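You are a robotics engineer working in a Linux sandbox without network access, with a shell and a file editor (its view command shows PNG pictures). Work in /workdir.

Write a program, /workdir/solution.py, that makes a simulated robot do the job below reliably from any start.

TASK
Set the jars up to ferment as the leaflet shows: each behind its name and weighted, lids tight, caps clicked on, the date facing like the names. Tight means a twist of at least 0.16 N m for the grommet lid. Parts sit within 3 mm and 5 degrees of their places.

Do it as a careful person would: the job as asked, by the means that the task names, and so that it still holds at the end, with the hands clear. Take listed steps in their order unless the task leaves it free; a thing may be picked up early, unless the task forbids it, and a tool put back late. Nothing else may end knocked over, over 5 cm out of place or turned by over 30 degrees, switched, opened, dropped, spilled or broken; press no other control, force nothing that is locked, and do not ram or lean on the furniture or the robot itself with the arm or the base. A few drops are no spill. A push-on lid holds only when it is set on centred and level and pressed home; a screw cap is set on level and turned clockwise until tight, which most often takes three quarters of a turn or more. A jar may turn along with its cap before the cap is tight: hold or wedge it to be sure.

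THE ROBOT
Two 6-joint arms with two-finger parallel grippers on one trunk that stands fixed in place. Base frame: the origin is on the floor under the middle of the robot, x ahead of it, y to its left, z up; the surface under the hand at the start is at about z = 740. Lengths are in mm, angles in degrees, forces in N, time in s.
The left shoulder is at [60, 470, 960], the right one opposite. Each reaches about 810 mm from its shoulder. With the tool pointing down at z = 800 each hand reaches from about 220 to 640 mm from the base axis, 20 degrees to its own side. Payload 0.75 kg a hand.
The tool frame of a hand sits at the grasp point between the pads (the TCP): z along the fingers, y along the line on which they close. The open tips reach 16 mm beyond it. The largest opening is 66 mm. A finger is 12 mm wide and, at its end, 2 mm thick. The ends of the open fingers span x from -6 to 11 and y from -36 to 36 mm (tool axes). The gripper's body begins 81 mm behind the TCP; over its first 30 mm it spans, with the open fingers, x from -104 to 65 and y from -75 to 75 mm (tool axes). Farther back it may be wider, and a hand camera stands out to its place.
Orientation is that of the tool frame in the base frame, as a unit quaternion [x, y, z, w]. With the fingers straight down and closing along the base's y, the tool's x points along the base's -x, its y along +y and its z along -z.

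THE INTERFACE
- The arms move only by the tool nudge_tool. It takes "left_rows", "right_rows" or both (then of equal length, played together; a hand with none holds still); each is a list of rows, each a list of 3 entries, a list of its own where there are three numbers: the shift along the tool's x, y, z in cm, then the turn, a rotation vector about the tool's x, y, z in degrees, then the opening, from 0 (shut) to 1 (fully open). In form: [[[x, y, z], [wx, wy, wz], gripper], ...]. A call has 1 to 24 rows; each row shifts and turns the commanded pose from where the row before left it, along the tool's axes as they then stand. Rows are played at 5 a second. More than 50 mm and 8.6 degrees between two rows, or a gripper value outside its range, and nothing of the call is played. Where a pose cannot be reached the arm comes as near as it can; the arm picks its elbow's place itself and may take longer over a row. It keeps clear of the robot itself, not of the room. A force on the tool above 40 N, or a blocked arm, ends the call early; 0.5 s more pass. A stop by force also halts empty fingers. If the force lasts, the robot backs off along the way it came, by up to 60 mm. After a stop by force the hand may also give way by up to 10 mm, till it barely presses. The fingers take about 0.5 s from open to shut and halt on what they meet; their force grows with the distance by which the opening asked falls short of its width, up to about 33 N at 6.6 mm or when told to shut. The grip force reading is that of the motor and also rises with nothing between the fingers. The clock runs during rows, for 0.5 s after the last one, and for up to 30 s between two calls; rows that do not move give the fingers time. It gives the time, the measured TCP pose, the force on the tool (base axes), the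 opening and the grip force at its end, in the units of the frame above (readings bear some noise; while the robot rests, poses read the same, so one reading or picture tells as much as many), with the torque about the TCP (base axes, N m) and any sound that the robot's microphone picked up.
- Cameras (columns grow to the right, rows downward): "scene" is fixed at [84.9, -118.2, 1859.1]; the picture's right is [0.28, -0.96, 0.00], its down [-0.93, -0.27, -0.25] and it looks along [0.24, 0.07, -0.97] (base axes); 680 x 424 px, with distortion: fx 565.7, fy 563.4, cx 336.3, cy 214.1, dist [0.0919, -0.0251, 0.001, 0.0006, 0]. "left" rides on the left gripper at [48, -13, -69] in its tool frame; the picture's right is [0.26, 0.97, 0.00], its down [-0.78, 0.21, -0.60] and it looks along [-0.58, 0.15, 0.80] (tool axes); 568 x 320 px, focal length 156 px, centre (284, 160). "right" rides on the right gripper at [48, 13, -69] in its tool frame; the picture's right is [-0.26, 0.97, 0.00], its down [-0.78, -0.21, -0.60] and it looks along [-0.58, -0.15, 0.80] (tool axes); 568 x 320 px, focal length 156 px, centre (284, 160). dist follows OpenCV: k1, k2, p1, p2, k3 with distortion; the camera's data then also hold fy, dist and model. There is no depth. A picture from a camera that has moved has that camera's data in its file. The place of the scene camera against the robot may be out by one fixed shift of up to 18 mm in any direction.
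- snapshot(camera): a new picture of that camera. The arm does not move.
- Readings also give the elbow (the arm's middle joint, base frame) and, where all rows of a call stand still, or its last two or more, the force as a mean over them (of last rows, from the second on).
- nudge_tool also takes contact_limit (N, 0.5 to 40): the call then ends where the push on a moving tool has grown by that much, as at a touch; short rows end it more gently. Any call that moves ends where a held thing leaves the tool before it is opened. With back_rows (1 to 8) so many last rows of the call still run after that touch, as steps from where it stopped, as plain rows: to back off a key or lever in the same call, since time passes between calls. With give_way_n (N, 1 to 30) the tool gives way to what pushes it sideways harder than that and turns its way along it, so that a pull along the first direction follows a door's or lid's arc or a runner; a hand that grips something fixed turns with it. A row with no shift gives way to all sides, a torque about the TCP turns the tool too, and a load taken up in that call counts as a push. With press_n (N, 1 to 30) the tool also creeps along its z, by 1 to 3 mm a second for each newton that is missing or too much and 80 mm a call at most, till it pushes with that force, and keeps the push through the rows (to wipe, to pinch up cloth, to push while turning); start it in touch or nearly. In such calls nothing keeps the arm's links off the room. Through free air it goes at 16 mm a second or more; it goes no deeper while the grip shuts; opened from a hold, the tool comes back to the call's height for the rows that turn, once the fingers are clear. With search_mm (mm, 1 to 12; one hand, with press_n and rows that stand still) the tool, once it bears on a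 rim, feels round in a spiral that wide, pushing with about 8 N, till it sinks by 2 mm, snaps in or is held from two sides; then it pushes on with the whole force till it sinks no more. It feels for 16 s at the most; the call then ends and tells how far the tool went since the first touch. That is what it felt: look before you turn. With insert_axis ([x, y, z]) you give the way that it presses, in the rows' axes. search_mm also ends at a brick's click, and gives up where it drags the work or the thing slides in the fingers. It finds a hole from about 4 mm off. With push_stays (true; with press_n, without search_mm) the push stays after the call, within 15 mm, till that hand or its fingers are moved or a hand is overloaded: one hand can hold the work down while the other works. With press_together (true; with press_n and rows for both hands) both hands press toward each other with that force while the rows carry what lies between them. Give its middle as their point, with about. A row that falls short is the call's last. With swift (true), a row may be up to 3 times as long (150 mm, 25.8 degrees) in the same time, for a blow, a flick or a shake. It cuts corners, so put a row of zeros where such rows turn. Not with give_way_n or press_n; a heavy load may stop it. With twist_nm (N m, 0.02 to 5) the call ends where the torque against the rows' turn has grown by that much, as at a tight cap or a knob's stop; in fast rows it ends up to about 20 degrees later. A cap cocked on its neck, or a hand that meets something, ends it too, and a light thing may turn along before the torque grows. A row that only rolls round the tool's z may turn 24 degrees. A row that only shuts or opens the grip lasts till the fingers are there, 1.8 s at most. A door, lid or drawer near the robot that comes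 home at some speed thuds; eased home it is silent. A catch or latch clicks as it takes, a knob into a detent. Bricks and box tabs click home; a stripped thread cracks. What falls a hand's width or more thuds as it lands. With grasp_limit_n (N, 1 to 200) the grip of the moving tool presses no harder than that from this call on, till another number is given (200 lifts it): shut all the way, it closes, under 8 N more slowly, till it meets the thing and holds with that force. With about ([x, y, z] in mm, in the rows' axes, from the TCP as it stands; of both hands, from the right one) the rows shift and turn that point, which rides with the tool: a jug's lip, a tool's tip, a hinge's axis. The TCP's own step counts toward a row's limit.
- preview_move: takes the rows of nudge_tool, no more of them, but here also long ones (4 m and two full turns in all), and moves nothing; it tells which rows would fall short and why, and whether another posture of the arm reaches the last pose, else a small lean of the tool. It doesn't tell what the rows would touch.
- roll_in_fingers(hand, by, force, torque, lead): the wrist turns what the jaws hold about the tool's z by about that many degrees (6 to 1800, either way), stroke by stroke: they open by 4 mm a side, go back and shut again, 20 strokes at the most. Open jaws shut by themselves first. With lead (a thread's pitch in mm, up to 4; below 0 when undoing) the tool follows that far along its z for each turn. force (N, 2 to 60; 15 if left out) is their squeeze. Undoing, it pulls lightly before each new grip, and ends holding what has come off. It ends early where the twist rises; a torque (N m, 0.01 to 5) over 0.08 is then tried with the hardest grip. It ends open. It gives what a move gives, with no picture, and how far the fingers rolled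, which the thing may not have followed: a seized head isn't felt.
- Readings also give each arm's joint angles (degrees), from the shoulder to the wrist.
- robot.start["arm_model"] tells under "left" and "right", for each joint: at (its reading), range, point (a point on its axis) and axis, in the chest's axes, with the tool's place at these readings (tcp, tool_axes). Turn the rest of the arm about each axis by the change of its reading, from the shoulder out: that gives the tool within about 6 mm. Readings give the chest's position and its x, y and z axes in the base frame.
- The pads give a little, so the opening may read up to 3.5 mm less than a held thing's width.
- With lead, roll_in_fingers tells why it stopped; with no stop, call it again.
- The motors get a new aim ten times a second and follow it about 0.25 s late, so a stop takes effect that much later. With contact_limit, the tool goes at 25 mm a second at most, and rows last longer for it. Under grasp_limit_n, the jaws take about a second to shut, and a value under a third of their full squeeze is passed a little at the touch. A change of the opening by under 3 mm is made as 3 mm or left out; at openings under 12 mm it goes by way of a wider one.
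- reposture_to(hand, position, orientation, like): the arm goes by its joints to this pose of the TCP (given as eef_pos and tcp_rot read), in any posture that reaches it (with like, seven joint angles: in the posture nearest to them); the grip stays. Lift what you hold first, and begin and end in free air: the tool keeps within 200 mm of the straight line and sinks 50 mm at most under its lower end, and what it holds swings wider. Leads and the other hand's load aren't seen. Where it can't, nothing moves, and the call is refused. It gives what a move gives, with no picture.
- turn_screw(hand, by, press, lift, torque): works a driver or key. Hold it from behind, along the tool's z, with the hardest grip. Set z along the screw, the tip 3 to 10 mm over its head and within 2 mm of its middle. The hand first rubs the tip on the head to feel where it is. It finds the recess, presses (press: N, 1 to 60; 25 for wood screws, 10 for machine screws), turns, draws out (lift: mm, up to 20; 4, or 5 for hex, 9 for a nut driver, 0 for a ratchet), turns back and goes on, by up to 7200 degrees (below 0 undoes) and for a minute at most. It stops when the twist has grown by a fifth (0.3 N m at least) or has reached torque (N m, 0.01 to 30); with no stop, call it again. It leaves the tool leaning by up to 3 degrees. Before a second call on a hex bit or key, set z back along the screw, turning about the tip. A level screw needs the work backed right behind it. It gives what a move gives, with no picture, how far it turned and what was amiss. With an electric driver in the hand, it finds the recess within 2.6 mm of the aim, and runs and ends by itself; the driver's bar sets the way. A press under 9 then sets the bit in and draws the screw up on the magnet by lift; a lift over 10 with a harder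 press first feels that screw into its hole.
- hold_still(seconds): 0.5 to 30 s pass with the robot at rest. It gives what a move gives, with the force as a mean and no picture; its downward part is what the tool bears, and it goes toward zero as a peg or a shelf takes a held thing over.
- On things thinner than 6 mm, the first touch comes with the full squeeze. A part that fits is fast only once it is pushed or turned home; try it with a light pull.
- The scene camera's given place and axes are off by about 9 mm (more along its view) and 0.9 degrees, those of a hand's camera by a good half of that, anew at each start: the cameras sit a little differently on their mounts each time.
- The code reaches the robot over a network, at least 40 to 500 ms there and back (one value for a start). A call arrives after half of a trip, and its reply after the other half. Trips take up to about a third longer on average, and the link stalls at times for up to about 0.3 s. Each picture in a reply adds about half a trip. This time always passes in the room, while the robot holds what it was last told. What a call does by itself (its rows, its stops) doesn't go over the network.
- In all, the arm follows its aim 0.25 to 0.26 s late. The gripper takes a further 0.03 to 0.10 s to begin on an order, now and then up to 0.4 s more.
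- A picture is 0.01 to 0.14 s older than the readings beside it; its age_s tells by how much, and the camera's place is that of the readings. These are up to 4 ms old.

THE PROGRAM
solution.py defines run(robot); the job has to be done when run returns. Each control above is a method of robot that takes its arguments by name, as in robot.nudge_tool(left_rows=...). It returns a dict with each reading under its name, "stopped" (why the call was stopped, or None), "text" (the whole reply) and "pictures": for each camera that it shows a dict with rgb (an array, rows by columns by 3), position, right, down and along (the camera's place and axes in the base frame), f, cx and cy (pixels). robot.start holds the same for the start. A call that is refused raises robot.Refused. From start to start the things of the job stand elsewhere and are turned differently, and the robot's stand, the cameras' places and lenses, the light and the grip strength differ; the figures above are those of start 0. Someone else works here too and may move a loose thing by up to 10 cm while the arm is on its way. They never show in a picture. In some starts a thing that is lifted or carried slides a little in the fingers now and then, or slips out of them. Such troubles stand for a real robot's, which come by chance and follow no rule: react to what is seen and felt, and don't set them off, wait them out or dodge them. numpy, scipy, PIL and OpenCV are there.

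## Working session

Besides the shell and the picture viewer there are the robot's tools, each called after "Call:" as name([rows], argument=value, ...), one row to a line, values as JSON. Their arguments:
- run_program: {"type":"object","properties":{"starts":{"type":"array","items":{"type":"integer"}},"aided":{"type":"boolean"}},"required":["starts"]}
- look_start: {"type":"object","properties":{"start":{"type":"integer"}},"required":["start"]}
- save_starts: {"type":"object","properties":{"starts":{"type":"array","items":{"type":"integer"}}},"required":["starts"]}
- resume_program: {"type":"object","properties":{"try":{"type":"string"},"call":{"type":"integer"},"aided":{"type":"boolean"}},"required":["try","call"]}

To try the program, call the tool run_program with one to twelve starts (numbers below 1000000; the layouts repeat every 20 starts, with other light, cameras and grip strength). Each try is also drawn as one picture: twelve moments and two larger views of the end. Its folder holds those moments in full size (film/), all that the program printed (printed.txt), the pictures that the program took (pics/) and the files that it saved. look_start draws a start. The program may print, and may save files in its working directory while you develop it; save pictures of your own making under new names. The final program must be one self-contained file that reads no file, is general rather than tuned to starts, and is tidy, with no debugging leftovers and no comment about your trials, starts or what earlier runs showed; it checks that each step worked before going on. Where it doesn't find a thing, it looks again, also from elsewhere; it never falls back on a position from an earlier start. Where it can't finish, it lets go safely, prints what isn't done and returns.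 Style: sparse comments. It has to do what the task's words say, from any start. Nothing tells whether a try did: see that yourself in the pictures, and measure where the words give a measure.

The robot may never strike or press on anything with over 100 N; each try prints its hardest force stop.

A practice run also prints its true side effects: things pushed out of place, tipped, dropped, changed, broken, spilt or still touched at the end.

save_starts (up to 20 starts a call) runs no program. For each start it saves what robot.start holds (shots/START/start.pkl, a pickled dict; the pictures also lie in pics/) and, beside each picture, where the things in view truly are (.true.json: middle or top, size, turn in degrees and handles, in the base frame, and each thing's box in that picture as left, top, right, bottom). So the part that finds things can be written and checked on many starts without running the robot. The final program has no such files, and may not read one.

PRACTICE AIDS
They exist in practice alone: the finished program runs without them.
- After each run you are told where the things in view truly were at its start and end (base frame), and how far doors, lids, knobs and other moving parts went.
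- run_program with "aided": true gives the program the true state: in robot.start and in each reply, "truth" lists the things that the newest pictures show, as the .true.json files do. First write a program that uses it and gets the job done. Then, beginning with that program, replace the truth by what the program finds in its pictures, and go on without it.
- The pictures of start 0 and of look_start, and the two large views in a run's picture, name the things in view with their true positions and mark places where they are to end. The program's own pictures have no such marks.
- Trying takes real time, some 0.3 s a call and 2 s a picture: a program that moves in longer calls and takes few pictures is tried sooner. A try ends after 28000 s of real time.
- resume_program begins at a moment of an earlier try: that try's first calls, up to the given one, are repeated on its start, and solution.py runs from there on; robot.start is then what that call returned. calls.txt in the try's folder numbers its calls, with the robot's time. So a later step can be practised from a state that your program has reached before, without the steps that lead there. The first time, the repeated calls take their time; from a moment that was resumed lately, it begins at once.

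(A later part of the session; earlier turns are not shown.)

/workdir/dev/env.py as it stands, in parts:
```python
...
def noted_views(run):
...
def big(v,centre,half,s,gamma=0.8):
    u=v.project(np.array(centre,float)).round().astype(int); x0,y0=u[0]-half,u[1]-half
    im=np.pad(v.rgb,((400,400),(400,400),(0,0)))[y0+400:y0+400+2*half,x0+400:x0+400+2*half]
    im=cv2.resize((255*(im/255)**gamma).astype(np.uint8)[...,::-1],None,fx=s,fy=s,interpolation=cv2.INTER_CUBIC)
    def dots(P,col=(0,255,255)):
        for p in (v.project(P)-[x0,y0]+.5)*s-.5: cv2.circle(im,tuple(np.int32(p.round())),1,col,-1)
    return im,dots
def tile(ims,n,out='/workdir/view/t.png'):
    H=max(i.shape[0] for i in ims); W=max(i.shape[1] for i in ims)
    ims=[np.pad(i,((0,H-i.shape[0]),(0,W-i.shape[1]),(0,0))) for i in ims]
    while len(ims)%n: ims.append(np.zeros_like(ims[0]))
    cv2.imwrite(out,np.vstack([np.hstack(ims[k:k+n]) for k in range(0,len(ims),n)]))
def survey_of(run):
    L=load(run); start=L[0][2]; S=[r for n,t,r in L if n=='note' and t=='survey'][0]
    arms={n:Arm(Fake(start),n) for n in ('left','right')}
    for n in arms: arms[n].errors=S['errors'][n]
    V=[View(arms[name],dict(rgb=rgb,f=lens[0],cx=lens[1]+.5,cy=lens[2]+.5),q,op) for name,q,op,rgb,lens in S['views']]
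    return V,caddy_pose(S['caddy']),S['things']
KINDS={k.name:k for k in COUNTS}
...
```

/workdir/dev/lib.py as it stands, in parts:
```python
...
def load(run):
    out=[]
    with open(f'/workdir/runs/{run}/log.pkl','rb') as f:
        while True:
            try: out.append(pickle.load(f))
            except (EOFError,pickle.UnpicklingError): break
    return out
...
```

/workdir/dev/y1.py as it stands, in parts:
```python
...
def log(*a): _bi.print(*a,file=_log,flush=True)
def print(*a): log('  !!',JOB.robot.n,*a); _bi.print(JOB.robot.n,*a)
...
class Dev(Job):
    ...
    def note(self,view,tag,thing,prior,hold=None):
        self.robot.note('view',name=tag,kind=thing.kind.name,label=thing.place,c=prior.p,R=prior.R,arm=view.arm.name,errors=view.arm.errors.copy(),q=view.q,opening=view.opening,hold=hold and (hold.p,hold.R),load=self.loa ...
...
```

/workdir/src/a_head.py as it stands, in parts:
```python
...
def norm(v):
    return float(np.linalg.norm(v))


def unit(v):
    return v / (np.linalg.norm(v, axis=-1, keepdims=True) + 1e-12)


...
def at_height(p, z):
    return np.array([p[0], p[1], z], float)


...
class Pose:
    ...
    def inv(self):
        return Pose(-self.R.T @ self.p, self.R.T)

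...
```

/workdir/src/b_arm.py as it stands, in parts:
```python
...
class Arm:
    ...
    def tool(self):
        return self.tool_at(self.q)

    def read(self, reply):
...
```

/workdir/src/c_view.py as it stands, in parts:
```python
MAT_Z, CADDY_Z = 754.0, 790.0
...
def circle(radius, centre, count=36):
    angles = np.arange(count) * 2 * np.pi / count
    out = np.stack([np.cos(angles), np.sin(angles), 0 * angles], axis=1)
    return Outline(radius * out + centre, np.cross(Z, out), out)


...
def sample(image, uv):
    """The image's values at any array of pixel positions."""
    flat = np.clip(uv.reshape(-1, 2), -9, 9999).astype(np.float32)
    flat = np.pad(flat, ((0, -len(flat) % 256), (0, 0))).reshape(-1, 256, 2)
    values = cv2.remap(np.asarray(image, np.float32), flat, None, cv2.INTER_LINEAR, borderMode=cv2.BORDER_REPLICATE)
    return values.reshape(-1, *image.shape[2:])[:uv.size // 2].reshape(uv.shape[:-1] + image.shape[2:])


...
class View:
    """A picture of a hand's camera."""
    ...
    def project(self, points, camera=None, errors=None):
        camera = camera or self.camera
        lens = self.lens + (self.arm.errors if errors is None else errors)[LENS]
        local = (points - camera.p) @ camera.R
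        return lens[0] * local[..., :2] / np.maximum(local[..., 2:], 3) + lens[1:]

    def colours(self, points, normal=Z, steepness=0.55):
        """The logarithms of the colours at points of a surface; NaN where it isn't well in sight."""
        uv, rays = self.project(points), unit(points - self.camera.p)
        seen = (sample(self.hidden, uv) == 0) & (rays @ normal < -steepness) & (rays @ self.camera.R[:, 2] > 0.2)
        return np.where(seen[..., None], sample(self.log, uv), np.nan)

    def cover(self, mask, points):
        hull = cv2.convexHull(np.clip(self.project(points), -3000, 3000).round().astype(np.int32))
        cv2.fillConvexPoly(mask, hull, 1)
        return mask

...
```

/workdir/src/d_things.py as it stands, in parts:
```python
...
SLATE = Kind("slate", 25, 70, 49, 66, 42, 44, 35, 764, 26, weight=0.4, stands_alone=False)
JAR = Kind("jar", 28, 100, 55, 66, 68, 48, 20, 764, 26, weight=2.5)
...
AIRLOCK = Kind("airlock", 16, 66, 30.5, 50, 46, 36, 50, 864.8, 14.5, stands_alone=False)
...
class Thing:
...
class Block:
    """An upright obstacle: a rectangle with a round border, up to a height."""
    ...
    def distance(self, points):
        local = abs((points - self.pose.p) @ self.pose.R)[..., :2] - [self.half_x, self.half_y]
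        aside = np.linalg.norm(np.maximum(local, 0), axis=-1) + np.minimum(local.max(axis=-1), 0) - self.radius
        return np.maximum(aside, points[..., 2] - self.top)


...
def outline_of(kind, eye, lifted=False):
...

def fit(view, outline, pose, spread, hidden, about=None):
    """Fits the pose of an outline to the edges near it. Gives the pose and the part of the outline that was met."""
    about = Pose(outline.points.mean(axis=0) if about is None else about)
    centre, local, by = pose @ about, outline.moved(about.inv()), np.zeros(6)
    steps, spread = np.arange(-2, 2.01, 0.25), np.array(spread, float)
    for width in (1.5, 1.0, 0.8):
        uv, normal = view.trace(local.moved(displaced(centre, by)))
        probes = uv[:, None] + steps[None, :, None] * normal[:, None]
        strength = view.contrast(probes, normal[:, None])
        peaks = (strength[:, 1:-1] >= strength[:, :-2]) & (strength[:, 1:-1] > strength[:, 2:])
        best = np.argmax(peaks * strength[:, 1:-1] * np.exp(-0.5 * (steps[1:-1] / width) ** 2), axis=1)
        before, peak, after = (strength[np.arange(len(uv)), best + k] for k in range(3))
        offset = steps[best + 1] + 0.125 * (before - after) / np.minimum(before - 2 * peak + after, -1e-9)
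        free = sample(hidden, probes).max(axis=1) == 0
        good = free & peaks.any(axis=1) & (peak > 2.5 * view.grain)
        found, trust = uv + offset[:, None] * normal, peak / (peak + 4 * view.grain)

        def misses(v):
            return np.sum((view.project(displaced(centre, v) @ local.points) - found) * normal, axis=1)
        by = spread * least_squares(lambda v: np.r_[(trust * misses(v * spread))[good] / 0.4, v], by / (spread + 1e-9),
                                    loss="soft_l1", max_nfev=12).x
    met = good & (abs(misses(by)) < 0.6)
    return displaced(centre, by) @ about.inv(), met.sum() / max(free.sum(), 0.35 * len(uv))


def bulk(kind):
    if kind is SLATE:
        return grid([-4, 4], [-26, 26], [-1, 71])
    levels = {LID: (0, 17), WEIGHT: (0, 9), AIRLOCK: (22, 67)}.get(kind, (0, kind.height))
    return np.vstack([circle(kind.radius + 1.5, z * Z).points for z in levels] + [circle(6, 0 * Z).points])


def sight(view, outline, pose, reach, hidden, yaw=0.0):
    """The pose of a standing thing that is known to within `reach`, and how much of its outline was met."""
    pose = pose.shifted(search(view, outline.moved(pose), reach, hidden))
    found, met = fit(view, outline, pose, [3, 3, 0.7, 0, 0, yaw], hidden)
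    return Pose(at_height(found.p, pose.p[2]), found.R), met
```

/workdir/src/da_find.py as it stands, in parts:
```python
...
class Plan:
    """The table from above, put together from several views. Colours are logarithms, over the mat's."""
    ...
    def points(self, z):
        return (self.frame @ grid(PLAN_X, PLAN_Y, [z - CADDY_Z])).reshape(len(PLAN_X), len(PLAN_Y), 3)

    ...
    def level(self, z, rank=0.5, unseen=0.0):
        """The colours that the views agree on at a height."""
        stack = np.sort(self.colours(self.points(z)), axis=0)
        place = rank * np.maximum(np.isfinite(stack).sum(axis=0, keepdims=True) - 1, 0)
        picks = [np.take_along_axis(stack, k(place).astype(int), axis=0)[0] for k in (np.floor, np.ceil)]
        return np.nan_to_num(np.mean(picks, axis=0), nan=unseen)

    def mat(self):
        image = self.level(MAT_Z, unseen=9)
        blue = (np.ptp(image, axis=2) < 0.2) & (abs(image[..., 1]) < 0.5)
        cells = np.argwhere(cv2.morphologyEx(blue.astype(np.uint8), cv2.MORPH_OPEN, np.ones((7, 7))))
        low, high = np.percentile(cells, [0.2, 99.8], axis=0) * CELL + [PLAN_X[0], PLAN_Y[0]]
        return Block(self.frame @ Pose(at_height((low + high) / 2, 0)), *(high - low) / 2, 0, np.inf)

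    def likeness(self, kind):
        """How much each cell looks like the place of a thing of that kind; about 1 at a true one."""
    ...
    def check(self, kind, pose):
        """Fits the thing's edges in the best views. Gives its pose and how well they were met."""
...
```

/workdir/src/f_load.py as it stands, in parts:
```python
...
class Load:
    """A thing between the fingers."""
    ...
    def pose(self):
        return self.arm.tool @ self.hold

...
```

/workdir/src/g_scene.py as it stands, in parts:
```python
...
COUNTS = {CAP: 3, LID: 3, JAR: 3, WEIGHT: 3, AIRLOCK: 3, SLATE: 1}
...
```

```bash
cd /workdir; cat > dev/k1.py <<'EOF'
# k1.py run n0 n1 kind : replays the plan of a seek
exec(open('/workdir/dev/env.py').read())
run,n0,n1=sys.argv[1],int(sys.argv[2]),int(sys.argv[3]); kind={k.name:k for k in COUNTS}[sys.argv[4]]
L=load(run); S=[r for name,kw,r in L if name=='note' and kw=='state' and r['n']<=n0][-1]
start,V=noted_views(run); V=[v for v in V if n0<=v.n<=n1 and v.note['name']=='over']
caddy=Pose(*S['caddy']); plan=Plan(V,caddy); sc=plan.likeness(kind); P=plan.points(MAT_Z)
print(len(V),[(t[0],t[1][:2]) for t in S['things'] if t[0]==kind.name])
s=sc.copy()
for _ in range(5):
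    k=np.unravel_index(s.argmax(),s.shape); pose,met=plan.check(kind,Pose(P[k],caddy.R)); print(P[k],round(s[k],2),pose.p,round(met,2)); s[np.linalg.norm(P-P[k],axis=2)<40]=0
im=plan.level(MAT_Z+15); im=np.clip((im+1)*90,0,255).astype(np.uint8)[::-1,::-1,::-1]
g=cv2.cvtColor(np.clip(sc*255,0,255).astype(np.uint8),cv2.COLOR_GRAY2BGR)[::-1,::-1]
tile([np.ascontiguousarray(im),np.ascontiguousarray(g)]+[v.rgb.astype(np.uint8)[...,::-1] for v in V[:4]],2)
EOF
python dev/k1.py 029_start133 389 400 lid
```

```text
3 [('lid', array([396.23, -52.2 ])), ('lid', array([531.77,  37.31])), ('lid', array([520.95, 130.26]))]
[520.83 128.92 754.  ] 1.0 [522.22 128.52 754.  ] 0.64
[544.75 -37.09 754.  ] 0.98 [544.75 -37.09 754.  ] 0
[ 664.66 -237.15  754.  ] 0.35 [ 664.66 -237.15  754.  ] 0
[ 402.72 -111.03  754.  ] 0.23 [ 402.72 -111.03  754.  ] 0
[ 416.7  -163.04  754.  ] 0.22 [ 416.7  -163.04  754.  ] 0
```

View /workdir/view/t.png

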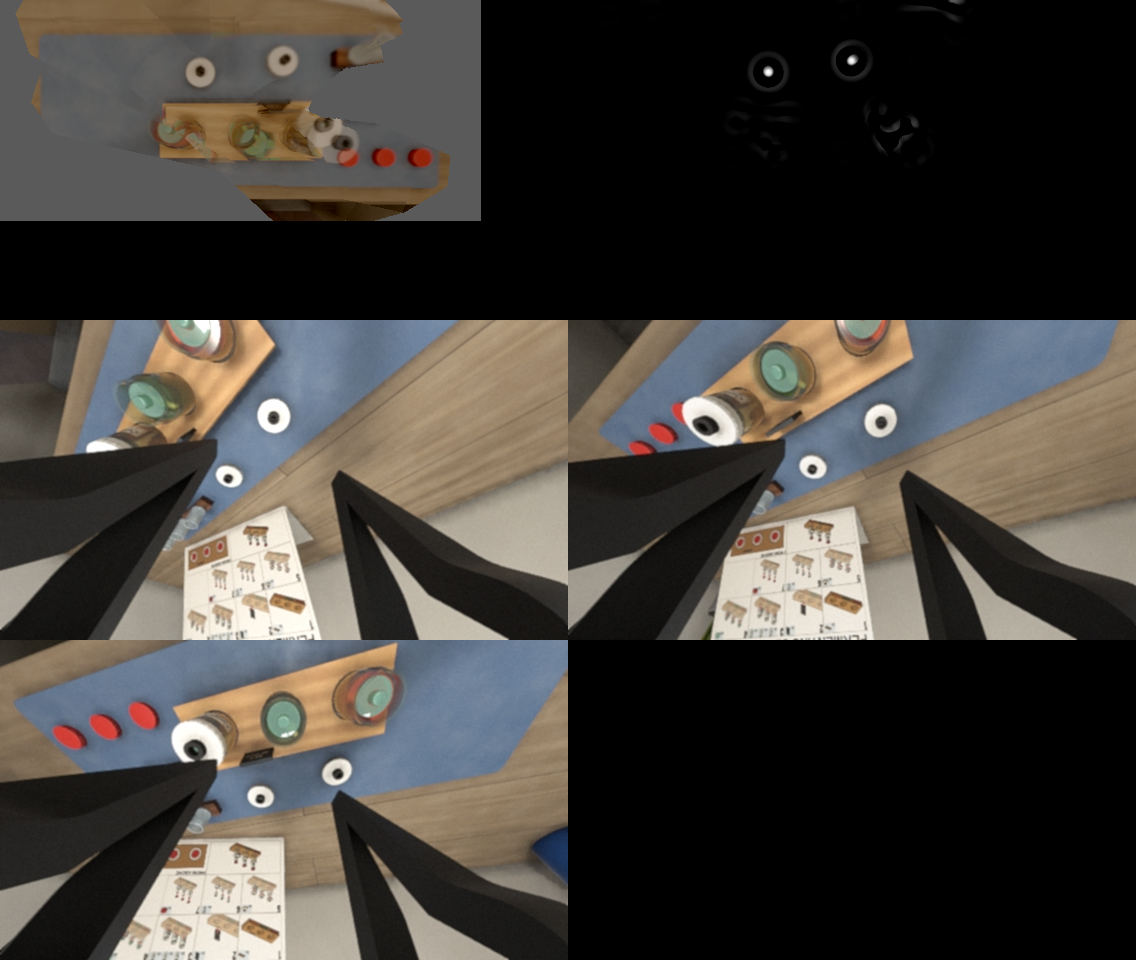

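```bash
cd /workdir; cat > dev/k2.py <<'EOF'
exec(open('/workdir/dev/env.py').read())
run,n0,n1=sys.argv[1],int(sys.argv[2]),int(sys.argv[3]); kind={k.name:k for k in COUNTS}[sys.argv[4]]; p=np.array([float(sys.argv[5]),float(sys.argv[6]),754])
start,V=noted_views(run); V=[v for v in V if n0<=v.n<=n1 and v.note['name']=='over']
pose=Pose(p); ims=[]
for v in sorted(V,key=lambda v:norm(v.camera.p-p)):
    o=outline_of(kind,pose.inv()@v.camera.p); seen=np.isfinite(v.colours(pose@o.points)).mean()
    f,m=sight(v,o,pose,4,v.hidden); f2,m2=sight(v,o,pose,9,v.hidden); print(v.n,v.arm.name,round(norm(v.camera.p-p)),round(seen,2),f.p[:2]-p[:2],round(m,2),f2.p[:2]-p[:2],round(m2,2))
    im,dots=big(v,p+10*Z,24,6); dots(f2@o.points); ims.append(im)
tile(ims[:8],4)
EOF
python dev/k2.py 029_start133 389 423 lid 544.75 -37.09
```

```text
398 left 360 1.0 [ 4.9  -1.89] 0.57 [ 4.9  -1.89] 0.57
395 left 362 1.0 [ 5.48 -7.87] 0.59 [ 5.48 -7.87] 0.59
417 right 365 0.0 [-5.38 -5.38] 0.0 [-10.75 -10.75] 0.0
414 right 372 1.0 [8.03 3.45] 0.51 [8.03 3.45] 0.51
392 left 384 1.0 [-0.31 -1.59] 0.54 [-0.31 -1.59] 0.54
401 left 406 0.06 [-1.01  0.  ] 0.0 [-1.01  0.  ] 0.0
423 right 414 0.0 [-6.16 -6.16] 0.0 [-9.24 -9.24] 0.0
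420 right 446 0.0 [-6.67 -6.67] 0.0 [-10. -10.] 0.0
404 left 465 0.1 [ 2.33 -3.49] 0.0 [ 0.  -9.3] 0.0
410 left 515 0.25 [1.09 0.09] 0.61 [1.09 0.09] 0.61
407 left 576 0.0 [-4.35 -4.35] 0.0 [-13.06 -13.06] 0.0
```

View /workdir/view/t.png

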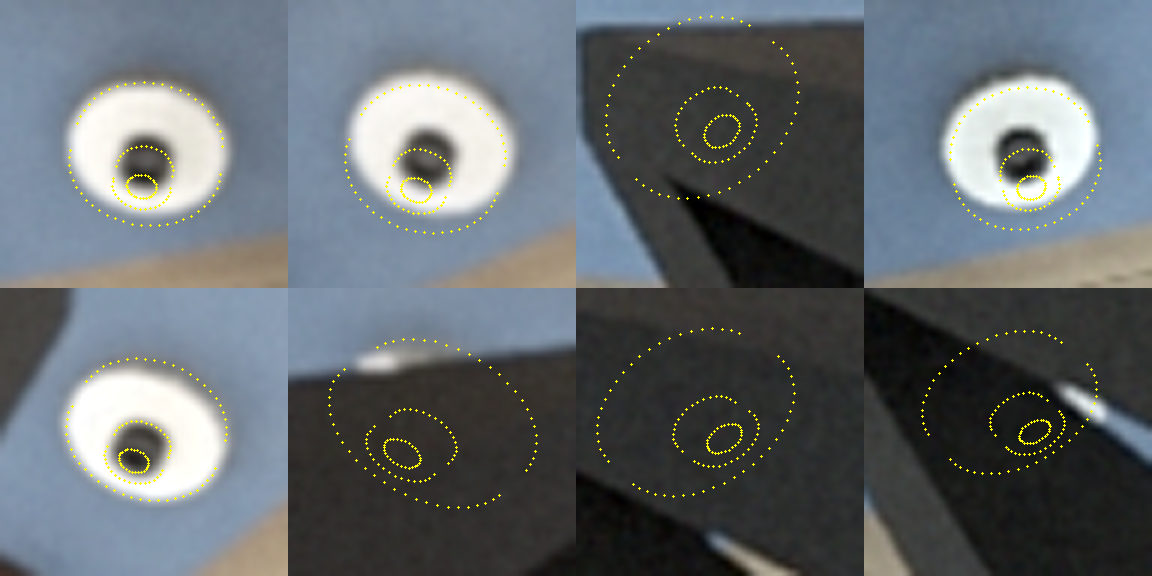

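```bash
cd /workdir; cat dev/f1.py; grep -h -B3 -A12 "not in sight" runs/029_start109/log.txt | cut -c1-150 | head -60; grep -A45 "== .* lid 0" runs/029_start100/log.txt | cut -c1-140 | sed -n 9,46p
```

```text
exec(open('/workdir/dev/env.py').read())
import time
for run in sys.argv[1:]:
    V,caddy,T=survey_of(run); t0=time.time()
    plan=Plan(V,caddy); taken=[Block(caddy@Pose(8*X),52,150,0,CADDY_Z)]; mat=plan.mat()
    print(run,len(plan.mat_colours),'mat',(caddy.inv()@mat.pose).p[:2],mat.half_x,mat.half_y)
    for kind in (CAP,LID,JAR,WEIGHT,AIRLOCK,SLATE):
        P=plan.find(kind,1 if kind is SLATE else 3,mat,taken); tr=[(p,l) for k,p,l in T if k==kind.name]
        s=''
        for sc,pose,like,met in plan.found[:len(tr)+1]:
            p,l=min(tr,key=lambda t:norm(t[0]-pose.p)); d=norm((p-pose.p)[:2])
            s+=f' [{like:.2f} {met:.2f} d{d:.0f}'+(f' {l} {plan.hue(pose@grid(range(-14,15,4),range(-14,15,4),[76])):.0f}' if l and d<9 else '')+']'
        print('  ',kind.name,len(P),s)
        taken+=[Thing(kind,p).block for p in P]
    print('   time',round(time.time()-t0,1))
   563 locate jar1 0.41 moved [0. 0.] e-t [1.4 1.1 0. ] tilt 0
   566 held True shift [ 0.1 -0.  -0.1] turn [ 0. -0.  0.] e-t [ 0.   0.1 -0.8] tilt 0 est 0.8
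   566 locate jar1 0.44 moved [0. 0.] e-t [1.4 1.1 0. ] tilt 0
  !! 566 the lid and its seat are not in sight.
   570 held True shift [-0.1 -0.1  0.1] turn [-0.1  0.1 -0. ] e-t [-0.4  0.4 -0.3] tilt 1 est 0.2
   570 locate jar1 0.31 moved [0. 0.] e-t [1.4 1.1 0. ] tilt 0
   573 held True shift [ 0.1  0.  -0.1] turn [0.1 0.  0. ] e-t [ 0.3 -0.2 -0.2] tilt 1 est 0.1
   573 locate jar1 0.35 moved [0. 0.] e-t [1.4 1.1 0. ] tilt 0
  !! 573 the lid and its seat are not in sight.
   578 held True shift [0. 0. 0.] turn [0.4 0.3 0. ] e-t [1.1 0.9 1.1] tilt 2 est 1.2
   let go at [1.8 1.8 0.3] F [-1.7  0.   4.1]
   587 locate lid 0.88 moved [ 0.1 -0.2] e-t [-0.   0.4  0.5] tilt 0
  587 grasp lid right lean 0 at [ 541.2 -148.8  754. ] to [ 393.6 -150.7  858.3] trim [-0.1  0.8  0.4  0.2  0.2 -0.3]
   590 locate lid 0.82 moved [-0.   0.1] e-t [-0.   0.5  0.5] tilt 0
   594 locate lid 0.85 moved [-0.2  0. ] e-t [-0.2  0.5  0.5] tilt 0
   hold [ 1.4  0.  20.7] open 54.0
   602 held True shift [ 0.4 -0.   1. ] turn [-0.3 -0.7 -0. ] e-t [-0.2  0.9 -0.3] tilt 1 est 0.3
   602 locate jar1 0.45 moved [-1.9 -1.1] e-t [-0.5 -0.   0. ] tilt 0
    peck False [ 0.8 -0.1 -0.5] F 7.8 push 0.0
    peck False [ 0.4 -0.2 -0.3] F 7.6 push 0.0
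    peck False [ 0.9 -0.2 -0.4] F 8.1 push 0.0
--
   700 locate jar1 0.45 moved [0. 0.] e-t [-0.4 -0.3  0. ] tilt 0
   703 held True shift [ 0. -0. -0.] turn [-0.1  0.1 -0. ] e-t [ 0.6 -0.1  0.4] tilt 0 est 0.2
   703 locate jar1 0.32 moved [0. 0.] e-t [-0.4 -0.3  0. ] tilt 0
  !! 703 the lid and its seat are not in sight.
   707 held True shift [ 0. -0.  0.] turn [-0. -0.  0.] e-t [-0.3  0.7 -0.3] tilt 1 est 0.1
   707 locate jar1 0.52 moved [ 0.  -0.1] e-t [-0.4 -0.5  0. ] tilt 0
    peck True [-2.   0.1 -4.2] F 1.1 push -3.0
   716 seated [-0.3 -1.  -0.2] F [-0.6 -0.1  7.8] e-t [-0.6 -0.1 -0.4] tilt 1
   let go at [ 0.  -1.   0.5] F [-1.7 -2.2  5.7]
   727 locate lid 0.87 moved [-0.2 -1.9] e-t [-0.3 -1.  -0.8] tilt 0
  727 grasp lid right lean 0 at [ 392.9 -152.7  854.7] to [ 393.6 -150.7  858.3] trim [-0.3  0.7  0.1  0.3  0.4 -0.5]
   732 locate lid 0.89 moved [-0.3  0.3] e-t [-0.6 -0.7 -0.8] tilt 0
   735 locate lid 0.97 moved [0.1 0. ] e-t [-0.5 -0.7 -0.8] tilt 0
   hold [ 0.1  0.  20.9] open 54.9
    press 8 [-1.9  0.5 -3. ] [-0.2 -0.6  5.1] False
    press 8 [-1.5  0.8 -3.3] [-0.8 -0.4  6.5] False
  457 grasp lid left lean 0 at [443.2  34.3 754. ] to [294.2 149.4 858.3] trim [ 0.1  0.7  0.4  0.8  0.4 -0.3]
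   463 locate lid 0.91 moved [-0.6 -0.7] e-t [ 0.3 -1.4  0.5] tilt 0
   466 locate lid 0.89 moved [-0.  0.] e-t [ 0.2 -1.4  0.5] tilt 0
   hold [ 0.1  0.  20.5] open 53.8
   477 held True shift [0.5 0.2 0.3] turn [ 0.  -0.2 -0. ] e-t [0.6 0.7 0.7] tilt 1 est 0.5
   477 locate jar0 0.58 moved [-0.5  1.8] e-t [0.3 0.3 0. ] tilt 0
    peck False [ 1.   0.2 -0.2] F 8.1 push 0.0
    peck False [ 0.2  0.3 -0.8] F 7.4 push 0.0
    peck False [-0.1  0.6 -0.7] F 8.5 push 0.0
   492 held True shift [-0.4 -0.1  0.2] turn [-0.3  2.6  0. ] e-t [ 0.1  0.3 -0.1] tilt 2 est 2.4
   492 locate jar0 0.63 moved [0.2 0.1] e-t [-0.4  1.3  0. ] tilt 0
    peck False [ 0.6  0.  -0.2] F 8.5 push 0.0
    peck False [ 1.8  0.2 -0.3] F 9.8 push 0.0
    peck False [ 0.8  0.4 -0.5] F 10.2 push 0.0
   507 held True shift [0.1 0.1 0. ] turn [-0.1  0.7 -0. ] e-t [ 0.5 -0.8  0.1] tilt 1 est 0.9
   507 locate jar0 0.68 moved [ 0.5 -1.1] e-t [0.1 0.2 0. ] tilt 0
    peck False [ 0.4  0.2 -0. ] F 9.0 push 0.0
    peck False [ 1.5  0.2 -0.3] F 9.1 push 0.0
    peck False [ 1.1  0.3 -0.3] F 9.7 push 0.0
   523 held True shift [-0.1 -0.   0.1] turn [ 0.   0.3 -0. ] e-t [ 0.  -0.7 -0.1] tilt 1 est 0.6
   523 locate jar0 0.71 moved [ 0.4 -0.2] e-t [0.4 0.  0. ] tilt 0
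    peck False [ 0.7 -0.6 -0.4] F 5.8 push 0.0
    peck False [ 0.8 -0.8 -0.7] F 6.6 push 0.0
    peck False [ 0.9 -0.9 -0.9] F 10.3 push 0.0
   539 held True shift [0.2 0.1 0.4] turn [ 0.3 -2.5  0. ] e-t [0.7 0.8 0.3] tilt 3 est 2.9
   539 locate jar0 0.56 moved [-0.7  0.8] e-t [-0.3  0.9  0. ] tilt 0
    peck False [ 1.  -0.4 -0.1] F 10.7 push 0.0
    peck False [ 1.  -0.2  0.1] F 9.7 push 0.0
    peck False [ 1.  -0.3 -0.1] F 9.4 push 0.0
   554 held True shift [-0.   0.1 -0. ] turn [0.1 0.6 0. ] e-t [0.3 0.6 0.5] tilt 0 est 0.4
   554 locate jar0 0.68 moved [ 0.2 -0.3] e-t [-0.1  0.6  0. ] tilt 0
    peck False [ 0.7 -0.9 -0.1] F 9.7 push 0.0
    peck False [ 1.1 -0.4 -0.2] F 12.6 push 0.0
    peck False [ 0.4 -0.7 -0.7] F 7.8 push 0.0
   570 held True shift [ 0.4 -0.1 -0.1] turn [-0.3 -1.7 -0. ] e-t [ 0.4 -0.2 -0.4] tilt 1 est 1.3
   570 locate jar0 0.62 moved [ 0.3 -0.8] e-t [ 0.2 -0.2  0. ] tilt 0
    peck False [ 1.  -0.6 -0.4] F 10.7 push 0.0
    peck False [ 0.7 -0.4 -0.3] F 10.7 push 0.0
```

```bash
cd /workdir; sed -n 30,60p dev/env.py; cat > dev/k3.py <<'EOF'
# k3.py out runs... : re-fits logged views with outline variants
exec(open('/workdir/dev/env.py').read())
import pickle
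K={k.name:k for k in COUNTS}; rng=np.random.default_rng(1)
exec(open('/workdir/dev/variants.py').read())
rows=[]
for run in sys.argv[2:]:
    L=load(run); S=[r for name,kw,r in L if name=='note' and kw=='state']; del L
    if not S or S[0]['true_caddy'] is None: continue
    G=Pose(*S[0]['board'])@Pose(np.array([*S[0]['true_caddy'],CADDY_Z])).inv()
    def true_foot(v,kind,near):
        T=[G@(np.array(t['centre'])-kind.height/2*Z) for t in v.truth or [] if t['name'].endswith(kind.name)]
        p=min(T,key=lambda p:norm(p-near),default=None)
        return p if p is not None and norm(p-near)<9 else None
    start,V=noted_views(run)
    for v in V:
        n=v.note
        if n['name'] not in('locate','held') or n['kind'] not in KINDS_TESTED: continue
        kind=K[n['kind']]; prior=Pose(n['c'],n['R']); p=true_foot(v,kind,prior.p)
        if p is None: continue
        out=np.array([unit(at_height(p-v.arm.shoulder,0)),np.cross(Z,unit(at_height(p-v.arm.shoulder,0))),Z])
        for name,setup in VARIANTS.items():
            setup()
            if n['name']=='locate':
                hidden=v.hidden
                if n['load']: hidden=v.cover(v.hidden.copy(),v.tool@Pose(*n['load'][1:])@bulk(K[n['load'][0]]))
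                f,m=sight(v,outline_of(kind,prior.inv()@v.camera.p),prior,5,hidden,3.0*(kind is SLATE)); tag='base' if n['load'] else 'near'
                if n['load'] and kind is JAR: tag+=n['load'][0][0]
            else:
                ld=Load(v.arm,Thing(kind,prior),Pose(*n['hold'])); m=float(ld.sight(v)); f=(v.tool@ld.hold); f=Pose(f@[0,0,kind.height/2]-kind.height/2*Z); tag='held'
            rows.append((kind.name,tag,name,m,*(out@(f.p-p)),run,v.n))
    del V
    V,caddy,T=survey_of(run)
    for k,p,_ in T:
        if k not in KINDS_TESTED: continue
        kind=K[k]; pose=Pose(p+np.r_[rng.normal(0,1.5,2),0],caddy.R); c=0
        for v in sorted(V,key=lambda v:norm(v.camera.p-p)):
            if c<4 and np.isfinite(v.colours(pose@outline_of(kind,pose.inv()@v.camera.p).points)).mean()>0.8:
                c+=1
                for name,setup in VARIANTS.items():
                    setup(); f,m=sight(v,outline_of(kind,pose.inv()@v.camera.p),pose,4,v.hidden,4.0*(kind is SLATE)); rows.append((k,'far',name,m,*(f.p-p),run,0))
pickle.dump(rows,open(sys.argv[1],'wb'))
EOF
cat > dev/k4.py <<'EOF'
import pickle,sys,numpy as np
np.set_printoptions(precision=2,suppress=True,linewidth=200)
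rows=sum((pickle.load(open(f,'rb')) for f in sys.argv[1:]),[]); R={}
for r in rows: R.setdefault(r[:3],[]).append(r[3:7])
for k,r in sorted(R.items()):
    r=np.array(r); d=np.hypot(r[:,1],r[:,2]); print(f'{k[0]:8}{k[1]:6}{k[2]:6}{len(r):4} met',np.percentile(r[:,0],[1,10,50]),'mean',r[:,1:3].mean(0),'d',np.percentile(d,[50,90,99]))
EOF
cat > dev/variants.py <<'EOF'
KINDS_TESTED=('jar','lid','airlock','cap','weight')
def _ring(count):
    def ring(radius,z,eye=None,half=0):
        outline=circle(radius,z*Z,count(radius))
        return outline[half*np.sum(outline.out*(eye-outline.points),axis=1)>=0] if half else outline
    globals()['ring']=ring
VARIANTS={'old':lambda:_ring(lambda r:int(24+r)),'len':lambda:_ring(lambda r:int(4+2*r))}
EOF
R=($(cd runs; ls -d 027_* 029_*)); (python dev/k3.py /tmp/a.pkl ${R[@]:0:9} & python dev/k3.py /tmp/b.pkl ${R[@]:9} & wait) 2>&1 | tail -5; python dev/k4.py /tmp/a.pkl /tmp/b.pkl
```

```text
    while len(ims)%n: ims.append(np.zeros_like(ims[0]))
    cv2.imwrite(out,np.vstack([np.hstack(ims[k:k+n]) for k in range(0,len(ims),n)]))
def survey_of(run):
    L=load(run); start=L[0][2]; S=[r for n,t,r in L if n=='note' and t=='survey'][0]
    arms={n:Arm(Fake(start),n) for n in ('left','right')}
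    for n in arms: arms[n].errors=S['errors'][n]
    V=[View(arms[name],dict(rgb=rgb,f=lens[0],cx=lens[1]+.5,cy=lens[2]+.5),q,op) for name,q,op,rgb,lens in S['views']]
    return V,caddy_pose(S['caddy']),S['things']
KINDS={k.name:k for k in COUNTS}
def job_at(run,n):
    L=load(run); S=[r for m,t,r in L if m=='note' and t=='state' and r['n']==n][-1]
    self=Job(Fake(L[0][2])); B=lambda b:Block(Pose(*b[:2]),*b[2:]); self.caddy=Pose(*S['caddy']); self.fixtures=[B(b) for b in S['fixtures']]; self.mat=B(S['mat'])
    self.things=[Thing(KINDS[k],Pose(p,R),h,l) for k,p,R,h,l in S['things']]; self.stacks=[[self.things[k] for k in s] for s in S['stacks']]
    for a,d in zip(self.arms,S['arms']): a.__dict__.update(d)
    return self
airlock base  len     76 met [0.45 0.69 0.79] mean [ 0.44 -0.42] d [0.98 2.3  4.66]
airlock base  old     76 met [0.46 0.7  0.79] mean [ 0.48 -0.51] d [0.99 2.24 3.77]
airlock far   len    195 met [0.56 0.63 0.8 ] mean [-1.11  0.07] d [1.41 2.72 4.1 ]
airlock far   old    195 met [0.54 0.62 0.79] mean [-1.15  0.06] d [1.39 2.72 5.33]
airlock held  len    156 met [1. 1. 1.] mean [ 0.85 -0.56] d [1.35 3.81 4.18]
airlock held  old    156 met [1. 1. 1.] mean [ 0.81 -0.56] d [1.25 3.75 4.12]
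airlock near  len    153 met [0.62 0.76 0.89] mean [-0.12 -0.12] d [0.69 1.36 2.22]
airlock near  old    153 met [0.57 0.77 0.88] mean [-0.12 -0.12] d [0.68 1.36 2.17]
cap     far   len    213 met [0.7  0.78 0.92] mean [-0.02  0.89] d [1.03 1.97 3.15]
cap     far   old    213 met [0.7  0.79 0.92] mean [-0.02  0.93] d [1.05 2.1  3.14]
cap     held  len     84 met [1. 1. 1.] mean [ 0.07 -0.44] d [1.16 1.97 2.67]
cap     held  old     84 met [1. 1. 1.] mean [ 0.06 -0.44] d [1.17 1.98 2.72]
cap     near  len    179 met [0.77 0.85 0.93] mean [-0.15 -0.19] d [0.98 1.86 2.8 ]
cap     near  old    179 met [0.77 0.84 0.93] mean [-0.15 -0.19] d [1.04 1.87 2.81]
jar     basel len    116 met [0.3  0.48 0.65] mean [-0.15 -0.12] d [0.84 1.46 4.5 ]
jar     basel old    116 met [0.32 0.47 0.65] mean [-0.15 -0.07] d [0.85 1.48 4.48]
jar     basew len     54 met [0.51 0.64 0.75] mean [ 0.35 -0.13] d [0.7  1.19 1.45]
jar     basew old     54 met [0.51 0.65 0.76] mean [ 0.34 -0.13] d [0.73 1.16 1.43]
jar     far   len    183 met [0.43 0.5  0.64] mean [ 1.08 -0.09] d [1.19 2.28 3.55]
jar     far   old    183 met [0.43 0.5  0.64] mean [ 1.02 -0.07] d [1.15 2.21 3.49]
jar     held  len    122 met [1. 1. 1.] mean [0.08 0.03] d [0.66 1.1  1.46]
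jar     held  old    122 met [1. 1. 1.] mean [0.08 0.03] d [0.65 1.12 1.43]
jar     near  len    210 met [0.52 0.62 0.75] mean [0.41 0.27] d [0.84 1.69 2.33]
jar     near  old    210 met [0.5  0.62 0.75] mean [0.41 0.27] d [0.83 1.67 2.37]
lid     base  len    105 met [0.69 0.82 0.94] mean [ 0.99 -0.23] d [1.25 1.84 2.17]
lid     base  old    105 met [0.75 0.85 0.93] mean [ 1.03 -0.26] d [1.29 1.87 2.26]
lid     far   len    216 met [0.51 0.6  0.82] mean [ 1.19 -0.05] d [0.91 2.08 9.44]
lid     far   old    216 met [0.46 0.57 0.8 ] mean [ 1.45 -0.09] d [1.32 2.48 8.11]
lid     held  len    142 met [1. 1. 1.] mean [-0.15 -0.04] d [0.9  1.41 1.84]
lid     held  old    142 met [1. 1. 1.] mean [-0.18 -0.03] d [0.92 1.43 1.81]
lid     near  len    402 met [0.78 0.85 0.92] mean [ 0.11 -0.  ] d [0.67 1.32 1.79]
lid     near  old    402 met [0.8  0.86 0.92] mean [ 0.12 -0.01] d [0.69 1.36 1.84]
weight  far   len    216 met [0.82 0.9  0.98] mean [ 0.19 -0.19] d [0.52 1.38 1.83]
weight  far   old    216 met [0.73 0.86 0.98] mean [ 0.19 -0.17] d [0.51 1.38 1.87]
weight  held  len     68 met [0.67 1.   1.  ] mean [-0.05 -0.01] d [0.68 1.23 1.83]
weight  held  old     68 met [1. 1. 1.] mean [-0.05  0.  ] d [0.67 1.27 1.82]
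weight  near  len    204 met [0.69 0.87 0.95] mean [0.   0.34] d [0.77 1.33 1.74]
weight  near  old    204 met [0.74 0.86 0.95] mean [0.   0.34] d [0.78 1.33 1.75]
```

```bash
cd /workdir; ls runs | tr '\n' ' ' | cut -c1-1500; cat > dev/k5.py <<'EOF'
# k5.py out runs : likeness / met of true and false peaks in the surveys
exec(open('/workdir/dev/env.py').read())
import pickle
rows=[]
for run in sys.argv[2:]:
    try: V,caddy,T=survey_of(run)
    except Exception as e: continue
    if len(T)<16: continue
    plan=Plan(V,caddy); taken=[Block(caddy@Pose(8*X),52,150,0,CADDY_Z)]; mat=plan.mat()
    for kind in COUNTS:
        tr=[p for k,p,l in T if k==kind.name]; points=plan.points(MAT_Z+4*(kind is AIRLOCK))
        score=plan.likeness(kind)*(mat.distance(points)<5-0.6*kind.radius)
        for block in taken: score[block.distance(points)<0.6*kind.radius]=0
        for _ in range(len(tr)+3):
            if score.max()<0.2: break
            peak=np.unravel_index(score.argmax(),score.shape); pose,met=plan.check(kind,Pose(points[peak],caddy.R))
            rows.append((kind.name,run,score[peak],met,min(norm((p-points[peak])[:2]) for p in tr),min(norm((p-pose.p)[:2]) for p in tr)))
            score[np.linalg.norm(points-points[peak],axis=2)<1.5*kind.radius]=0
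        taken+=[Thing(kind,Pose(p,caddy.R)).block for p in tr]
pickle.dump(rows,open(sys.argv[1],'wb'))
EOF
cat > dev/k6.py <<'EOF'
import pickle,sys,numpy as np
np.set_printoptions(precision=2,suppress=True,linewidth=200)
rows=sum((pickle.load(open(f,'rb')) for f in sys.argv[1:]),[])
for k in dict.fromkeys(r[0] for r in rows):
    r=np.array([x[2:] for x in rows if x[0]==k]); t=r[r[:,2]<12]; f=r[r[:,2]>=12]
    print(k,len(t),'like',np.percentile(t[:,0],[0,5,50]),'met',np.percentile(t[:,1],[0,5,50]),'dpeak',np.percentile(t[:,2],[50,95,100]),'dfit',np.percentile(t[:,3],[50,95,100]))
    if len(f): print('    false',len(f),'top like',f[np.argsort(-f[:,0])[:4],:2].tolist().__repr__() if 0 else f[np.argsort(-f[:,0])[:4],:2].ravel(),'top met',f[np.argsort(-f[:,1])[:3],:2].ravel())
EOF
R=($(cd runs; ls -d 02[2-9]_*)); N=$(( ${#R[@]} / 2 )); (python dev/k5.py /tmp/a.pkl ${R[@]:0:$N} & python dev/k5.py /tmp/b.pkl ${R[@]:$N} & wait) 2>&1 | tail -5; python dev/k6.py /tmp/a.pkl /tmp/b.pkl
```

```text
002_start1 003_start0 004_start0 004_start4 004_start6 004_start7 005_start0 005_start4 005_start6 005_start7 006_start0 006_start4 007_start0 007_start1 008_start0 009_start0 010_start0 011_start0 012_start0 012_start3 013_start0 014_start0 015_start0 016_start0 017_start0 018_start0 019_start1 020_start1 020_start4 020_start9 021_start22 021_start33 021_start35 021_start36 024_start33 024_start41 024_start44 024_start45 024_start47 024_start55 024_start60 024_start68 024_start69 024_start76 025_start45 026_start13 026_start15 026_start41 026_start43 026_start60 026_start68 026_start76 026_start9 027_start33 027_start41 027_start44 027_start49 027_start51 027_start54 027_start55 027_start60 027_start68 027_start76 028_start76 029_start100 029_start104 029_start105 029_start109 029_start113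 029_start115 029_start133 029_start93 
cap 105 like [0.78 0.92 0.98] met [0.76 0.83 0.96] dpeak [3.16 4.12 6.08] dfit [0.89 1.55 1.63]
    false 7 top like [0.25 0.37 0.23 0.29 0.23 0.27 0.23 0.  ] top met [0.25 0.37 0.22 0.36 0.23 0.29]
lid 105 like [0.79 0.9  0.97] met [0.62 0.66 0.88] dpeak [2.24 3.16 3.16] dfit [0.99 1.73 2.72]
jar 105 like [0.58 0.63 0.83] met [0.47 0.55 0.68] dpeak [1.41 3.16 5.39] dfit [1.04 2.27 2.64]
    false 105 top like [0.43 0.   0.4  0.   0.4  0.2  0.4  0.2 ] top met [0.34 0.41 0.31 0.4  0.3  0.4 ]
weight 105 like [0.76 0.78 0.86] met [0.96 0.97 1.  ] dpeak [0.   2.19 2.24] dfit [0.33 0.94 1.34]
    false 60 top like [0.44 0.31 0.39 0.24 0.36 0.34 0.35 0.  ] top met [0.24 0.5  0.29 0.49 0.22 0.48]
airlock 105 like [0.66 0.78 1.07] met [0.59 0.63 0.87] dpeak [1.   3.   3.61] dfit [0.92 1.74 2.02]
    false 105 top like [0.91 0.33 0.89 0.33 0.85 0.33 0.84 0.26] top met [0.45 0.43 0.48 0.42 0.78 0.42]
slate 35 like [0.79 0.83 0.92] met [0.84 0.94 0.97] dpeak [3.61 7.28 9.22] dfit [0.68 1.78 2.05]
    false 105 top like [1. 0. 1. 0. 1. 0. 1. 0.] top met [0.54 0.6  0.64 0.57 0.95 0.56]
```

```bash
cd /workdir; sed -i "s/^KINDS_TESTED=.*/KINDS_TESTED=('jar',)/; s/^VARIANTS=.*/VARIANTS={'old':lambda:None}/" dev/variants.py; R=($(cd runs; ls -d 027_* 029_*)); (python dev/k3.py /tmp/a.pkl ${R[@]:0:9} & python dev/k3.py /tmp/b.pkl ${R[@]:9} & wait) 2>&1 | tail -5; python - <<'EOF'
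import pickle,numpy as np
rows=pickle.load(open('/tmp/a.pkl','rb'))+pickle.load(open('/tmp/b.pkl','rb'))
for r in rows:
    if r[1]=='basel' and (r[3]<0.47 or np.hypot(r[4],r[5])>2): print(np.round(r[3:6],2),r[7:])
EOF
cat > dev/k7.py <<'EOF'
exec(open('/workdir/dev/env.py').read())
start,V=noted_views(sys.argv[1]); ims=[]
for n in map(int,sys.argv[2:]):
    v=[v for v in V if v.n==n and v.note['name']=='locate'][0]; N=v.note; kind=KINDS[N['kind']]; prior=Pose(N['c'],N['R']); hidden=v.hidden
    if N['load']: hidden=v.cover(v.hidden.copy(),v.tool@Pose(*N['load'][1:])@bulk(KINDS[N['load'][0]]))
    o=outline_of(kind,prior.inv()@v.camera.p); f,m=sight(v,o,prior,5,hidden); print(n,m,f.p-prior.p)
    im,dots=big(v,f.p+0.85*kind.height*Z,48,4); P=f@o.points; dots(P[sample(hidden,v.project(P))==0]); ims.append(im)
tile(ims,3)
EOF
python dev/k7.py 029_start109 563 566 570 573 703 707
```

```text
[ 0.45 -0.13 -0.73] ('027_start54', 387)
[ 0.7  -1.66  1.33] ('027_start76', 580)
[ 0.42 -1.05 -0.78] ('029_start109', 455)
[0.36 1.29 3.58] ('029_start109', 473)
[ 0.41 -0.07  0.66] ('029_start109', 563)
[ 0.44  3.19 -3.22] ('029_start109', 566)
[0.31 2.63 3.21] ('029_start109', 570)
[ 0.35  2.58 -1.42] ('029_start109', 573)
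[ 0.45 -0.38  0.33] ('029_start109', 602)
[ 0.46 -0.51  0.03] ('029_start109', 684)
[ 0.45 -0.33 -0.03] ('029_start109', 700)
[ 0.32  4.47 -2.32] ('029_start109', 703)
563 0.40540540540540543 [-1.93 -0.66  0.  ]
566 0.4409171075837743 [ 3.11 -1.2   0.  ]
570 0.30985915492957744 [-1.75  3.05  0.  ]
573 0.35273368606701944 [ 1.42 -0.33  0.  ]
703 0.3174603174603175 [5.22 1.75 0.  ]
707 0.5238095238095238 [ 0.02 -0.12  0.  ]
```

View /workdir/view/t.png

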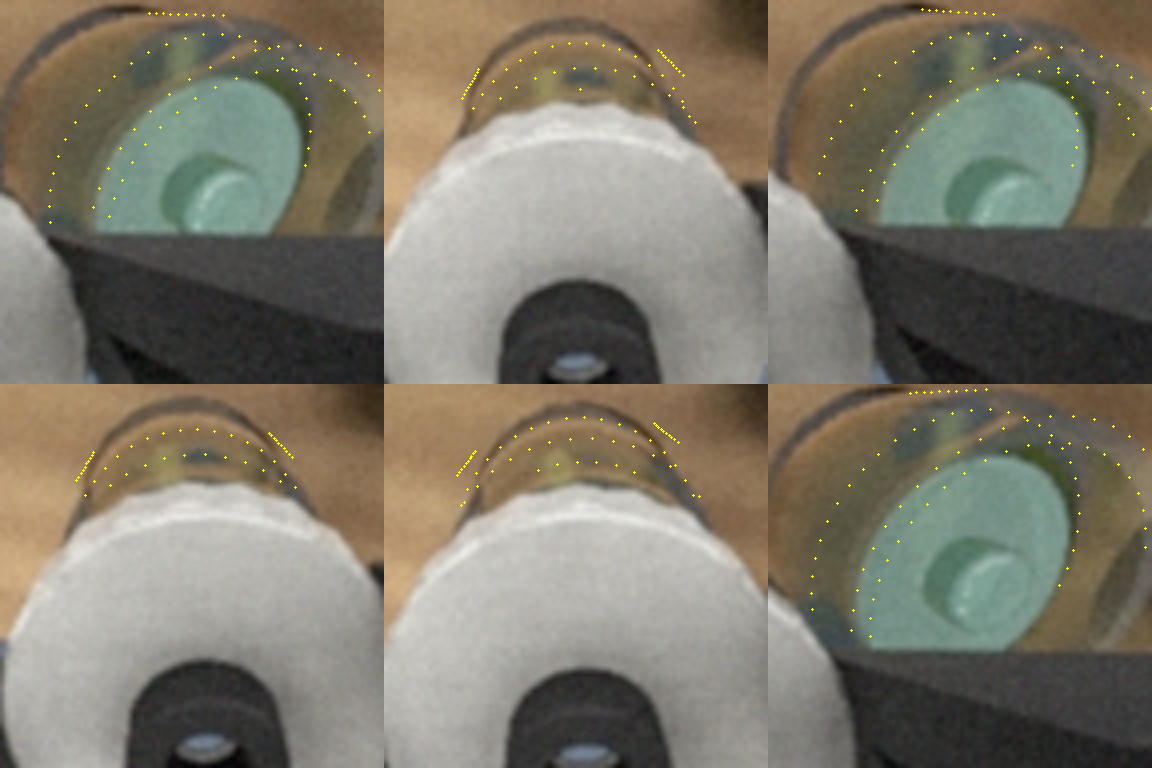

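```bash
cd /workdir; cat > dev/variants.py <<'EOF'
KINDS_TESTED=('jar','lid','airlock','cap')
import inspect
_src=open('/workdir/src/d_things.py').read(); _fit=_src[_src.index('def fit('):_src.index('def bulk(')]
def _variant(runs,th,agree=False):
    def contrast(self,uv,normal,runs=runs if agree else (0,)):
        along=normal[...,::-1]*[1,-1]
        return np.linalg.norm(np.mean([sample(self.smooth,uv+k*along+0.7*normal)-sample(self.smooth,uv+k*along-0.7*normal) for k in runs],axis=0),axis=-1)
    code=compile(_fit.replace('normal[:, None])\n        peaks',f'normal[:, None],{runs})\n        peaks').replace('2.5 * view.grain',f'{th} * view.grain'),'v','exec')
    def setup(): View.contrast=contrast; exec(code,globals())
    return setup
VARIANTS={'old':_variant((0,),2.5),'a1.6':_variant((-1.5,0,1.5),1.6),'b1.6':_variant((-1.5,0,1.5),1.6,True)}
EOF
R=($(cd runs; ls -d 027_* 029_*)); time (python dev/k3.py /tmp/a.pkl ${R[@]:0:9} & python dev/k3.py /tmp/b.pkl ${R[@]:9} & wait) 2>&1 | tail -5; python dev/k4.py /tmp/a.pkl /tmp/b.pkl | grep -v held; python - <<'EOF'
import re,glob,numpy as np
R={}
for f in glob.glob('/workdir/runs/02[79]_*/log.txt'):
    prev=''
    for l in open(f):
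        m=re.match(r'\s+\d+ locate ([a-z]+)\d? (\S+) moved \[(.*?)\]',l)
        if m and ' held ' in prev: R.setdefault(m[1],[]).append(np.hypot(*map(float,m[3].split())))
        prev=l
for k,r in R.items(): print(k,len(r),np.percentile(r,[50,90,99,100]).round(1))
EOF
```

```text
airlock base  a1.6    76 met [0.5  0.74 0.81] mean [ 0.56 -0.49] d [0.97 2.39 4.  ]
airlock base  b1.6    76 met [0.5  0.74 0.81] mean [ 0.56 -0.49] d [0.97 2.39 4.  ]
airlock base  old     76 met [0.46 0.7  0.79] mean [ 0.48 -0.51] d [0.99 2.24 3.77]
airlock far   a1.6   195 met [0.54 0.62 0.79] mean [-0.89 -0.09] d [1.13 2.59 5.24]
airlock far   b1.6   195 met [0.54 0.62 0.79] mean [-0.91 -0.1 ] d [1.12 2.64 5.16]
airlock far   old    195 met [0.56 0.62 0.8 ] mean [-1.13  0.02] d [1.42 2.73 4.85]
airlock near  a1.6   153 met [0.59 0.79 0.9 ] mean [-0.06 -0.12] d [0.64 1.38 2.15]
airlock near  b1.6   153 met [0.58 0.77 0.9 ] mean [-0.06 -0.12] d [0.64 1.38 2.15]
airlock near  old    153 met [0.57 0.77 0.88] mean [-0.12 -0.12] d [0.68 1.36 2.17]
cap     far   a1.6   213 met [0.7  0.78 0.95] mean [-0.02  0.69] d [0.87 1.66 2.61]
cap     far   b1.6   213 met [0.7  0.78 0.95] mean [-0.02  0.68] d [0.87 1.65 2.61]
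cap     far   old    213 met [0.71 0.77 0.92] mean [-0.02  0.92] d [1.1  2.01 3.46]
cap     near  a1.6   179 met [0.79 0.84 0.92] mean [-0.1 -0.2] d [0.95 1.88 2.8 ]
cap     near  b1.6   179 met [0.79 0.84 0.92] mean [-0.1 -0.2] d [0.96 1.88 2.8 ]
cap     near  old    179 met [0.77 0.84 0.93] mean [-0.15 -0.19] d [1.04 1.87 2.81]
jar     basel a1.6   116 met [0.31 0.55 0.7 ] mean [-0.18 -0.06] d [0.85 1.45 4.39]
jar     basel b1.6   116 met [0.34 0.55 0.7 ] mean [-0.18 -0.07] d [0.85 1.45 4.4 ]
jar     basel old    116 met [0.32 0.47 0.65] mean [-0.15 -0.07] d [0.85 1.48 4.48]
jar     basew a1.6    54 met [0.57 0.68 0.77] mean [ 0.37 -0.14] d [0.73 1.17 1.45]
jar     basew b1.6    54 met [0.56 0.69 0.78] mean [ 0.37 -0.14] d [0.73 1.17 1.45]
jar     basew old     54 met [0.51 0.65 0.76] mean [ 0.34 -0.13] d [0.73 1.16 1.43]
jar     far   a1.6   182 met [0.42 0.5  0.65] mean [ 1.35 -0.04] d [1.46 2.77 4.06]
jar     far   b1.6   182 met [0.42 0.49 0.65] mean [ 1.34 -0.04] d [1.45 2.75 4.06]
jar     far   old    182 met [0.44 0.51 0.65] mean [ 1.03 -0.07] d [1.12 2.17 3.57]
jar     near  a1.6   210 met [0.6  0.69 0.78] mean [0.44 0.27] d [0.85 1.69 2.34]
jar     near  b1.6   210 met [0.6  0.69 0.78] mean [0.44 0.27] d [0.84 1.69 2.34]
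jar     near  old    210 met [0.5  0.62 0.75] mean [0.41 0.27] d [0.83 1.67 2.37]
lid     base  a1.6   105 met [0.72 0.85 0.93] mean [ 1.13 -0.23] d [1.39 2.   2.31]
lid     base  b1.6   105 met [0.72 0.85 0.93] mean [ 1.13 -0.23] d [1.39 1.99 2.31]
lid     base  old    105 met [0.75 0.85 0.93] mean [ 1.03 -0.26] d [1.29 1.87 2.26]
lid     far   a1.6   216 met [0.42 0.53 0.76] mean [ 1.83 -0.14] d [1.8  3.04 6.43]
lid     far   b1.6   216 met [0.42 0.53 0.76] mean [ 1.85 -0.13] d [1.81 3.06 6.43]
lid     far   old    216 met [0.45 0.57 0.81] mean [ 1.39 -0.1 ] d [1.31 2.49 5.74]
lid     near  a1.6   402 met [0.82 0.86 0.93] mean [ 0.13 -0.01] d [0.7  1.35 1.83]
lid     near  b1.6   402 met [0.82 0.86 0.93] mean [ 0.13 -0.01] d [0.7  1.35 1.83]
lid     near  old    402 met [0.8  0.86 0.92] mean [ 0.12 -0.01] d [0.69 1.36 1.84]
jar 170 [0.4 1.4 2.2 2.2]
lid 105 [0.6 1.5 2.1 2.5]
airlock 76 [0.6 1.1 2.3 2.9]
real	2m35.550s
user	4m51.916s
sys	0m3.048s
```

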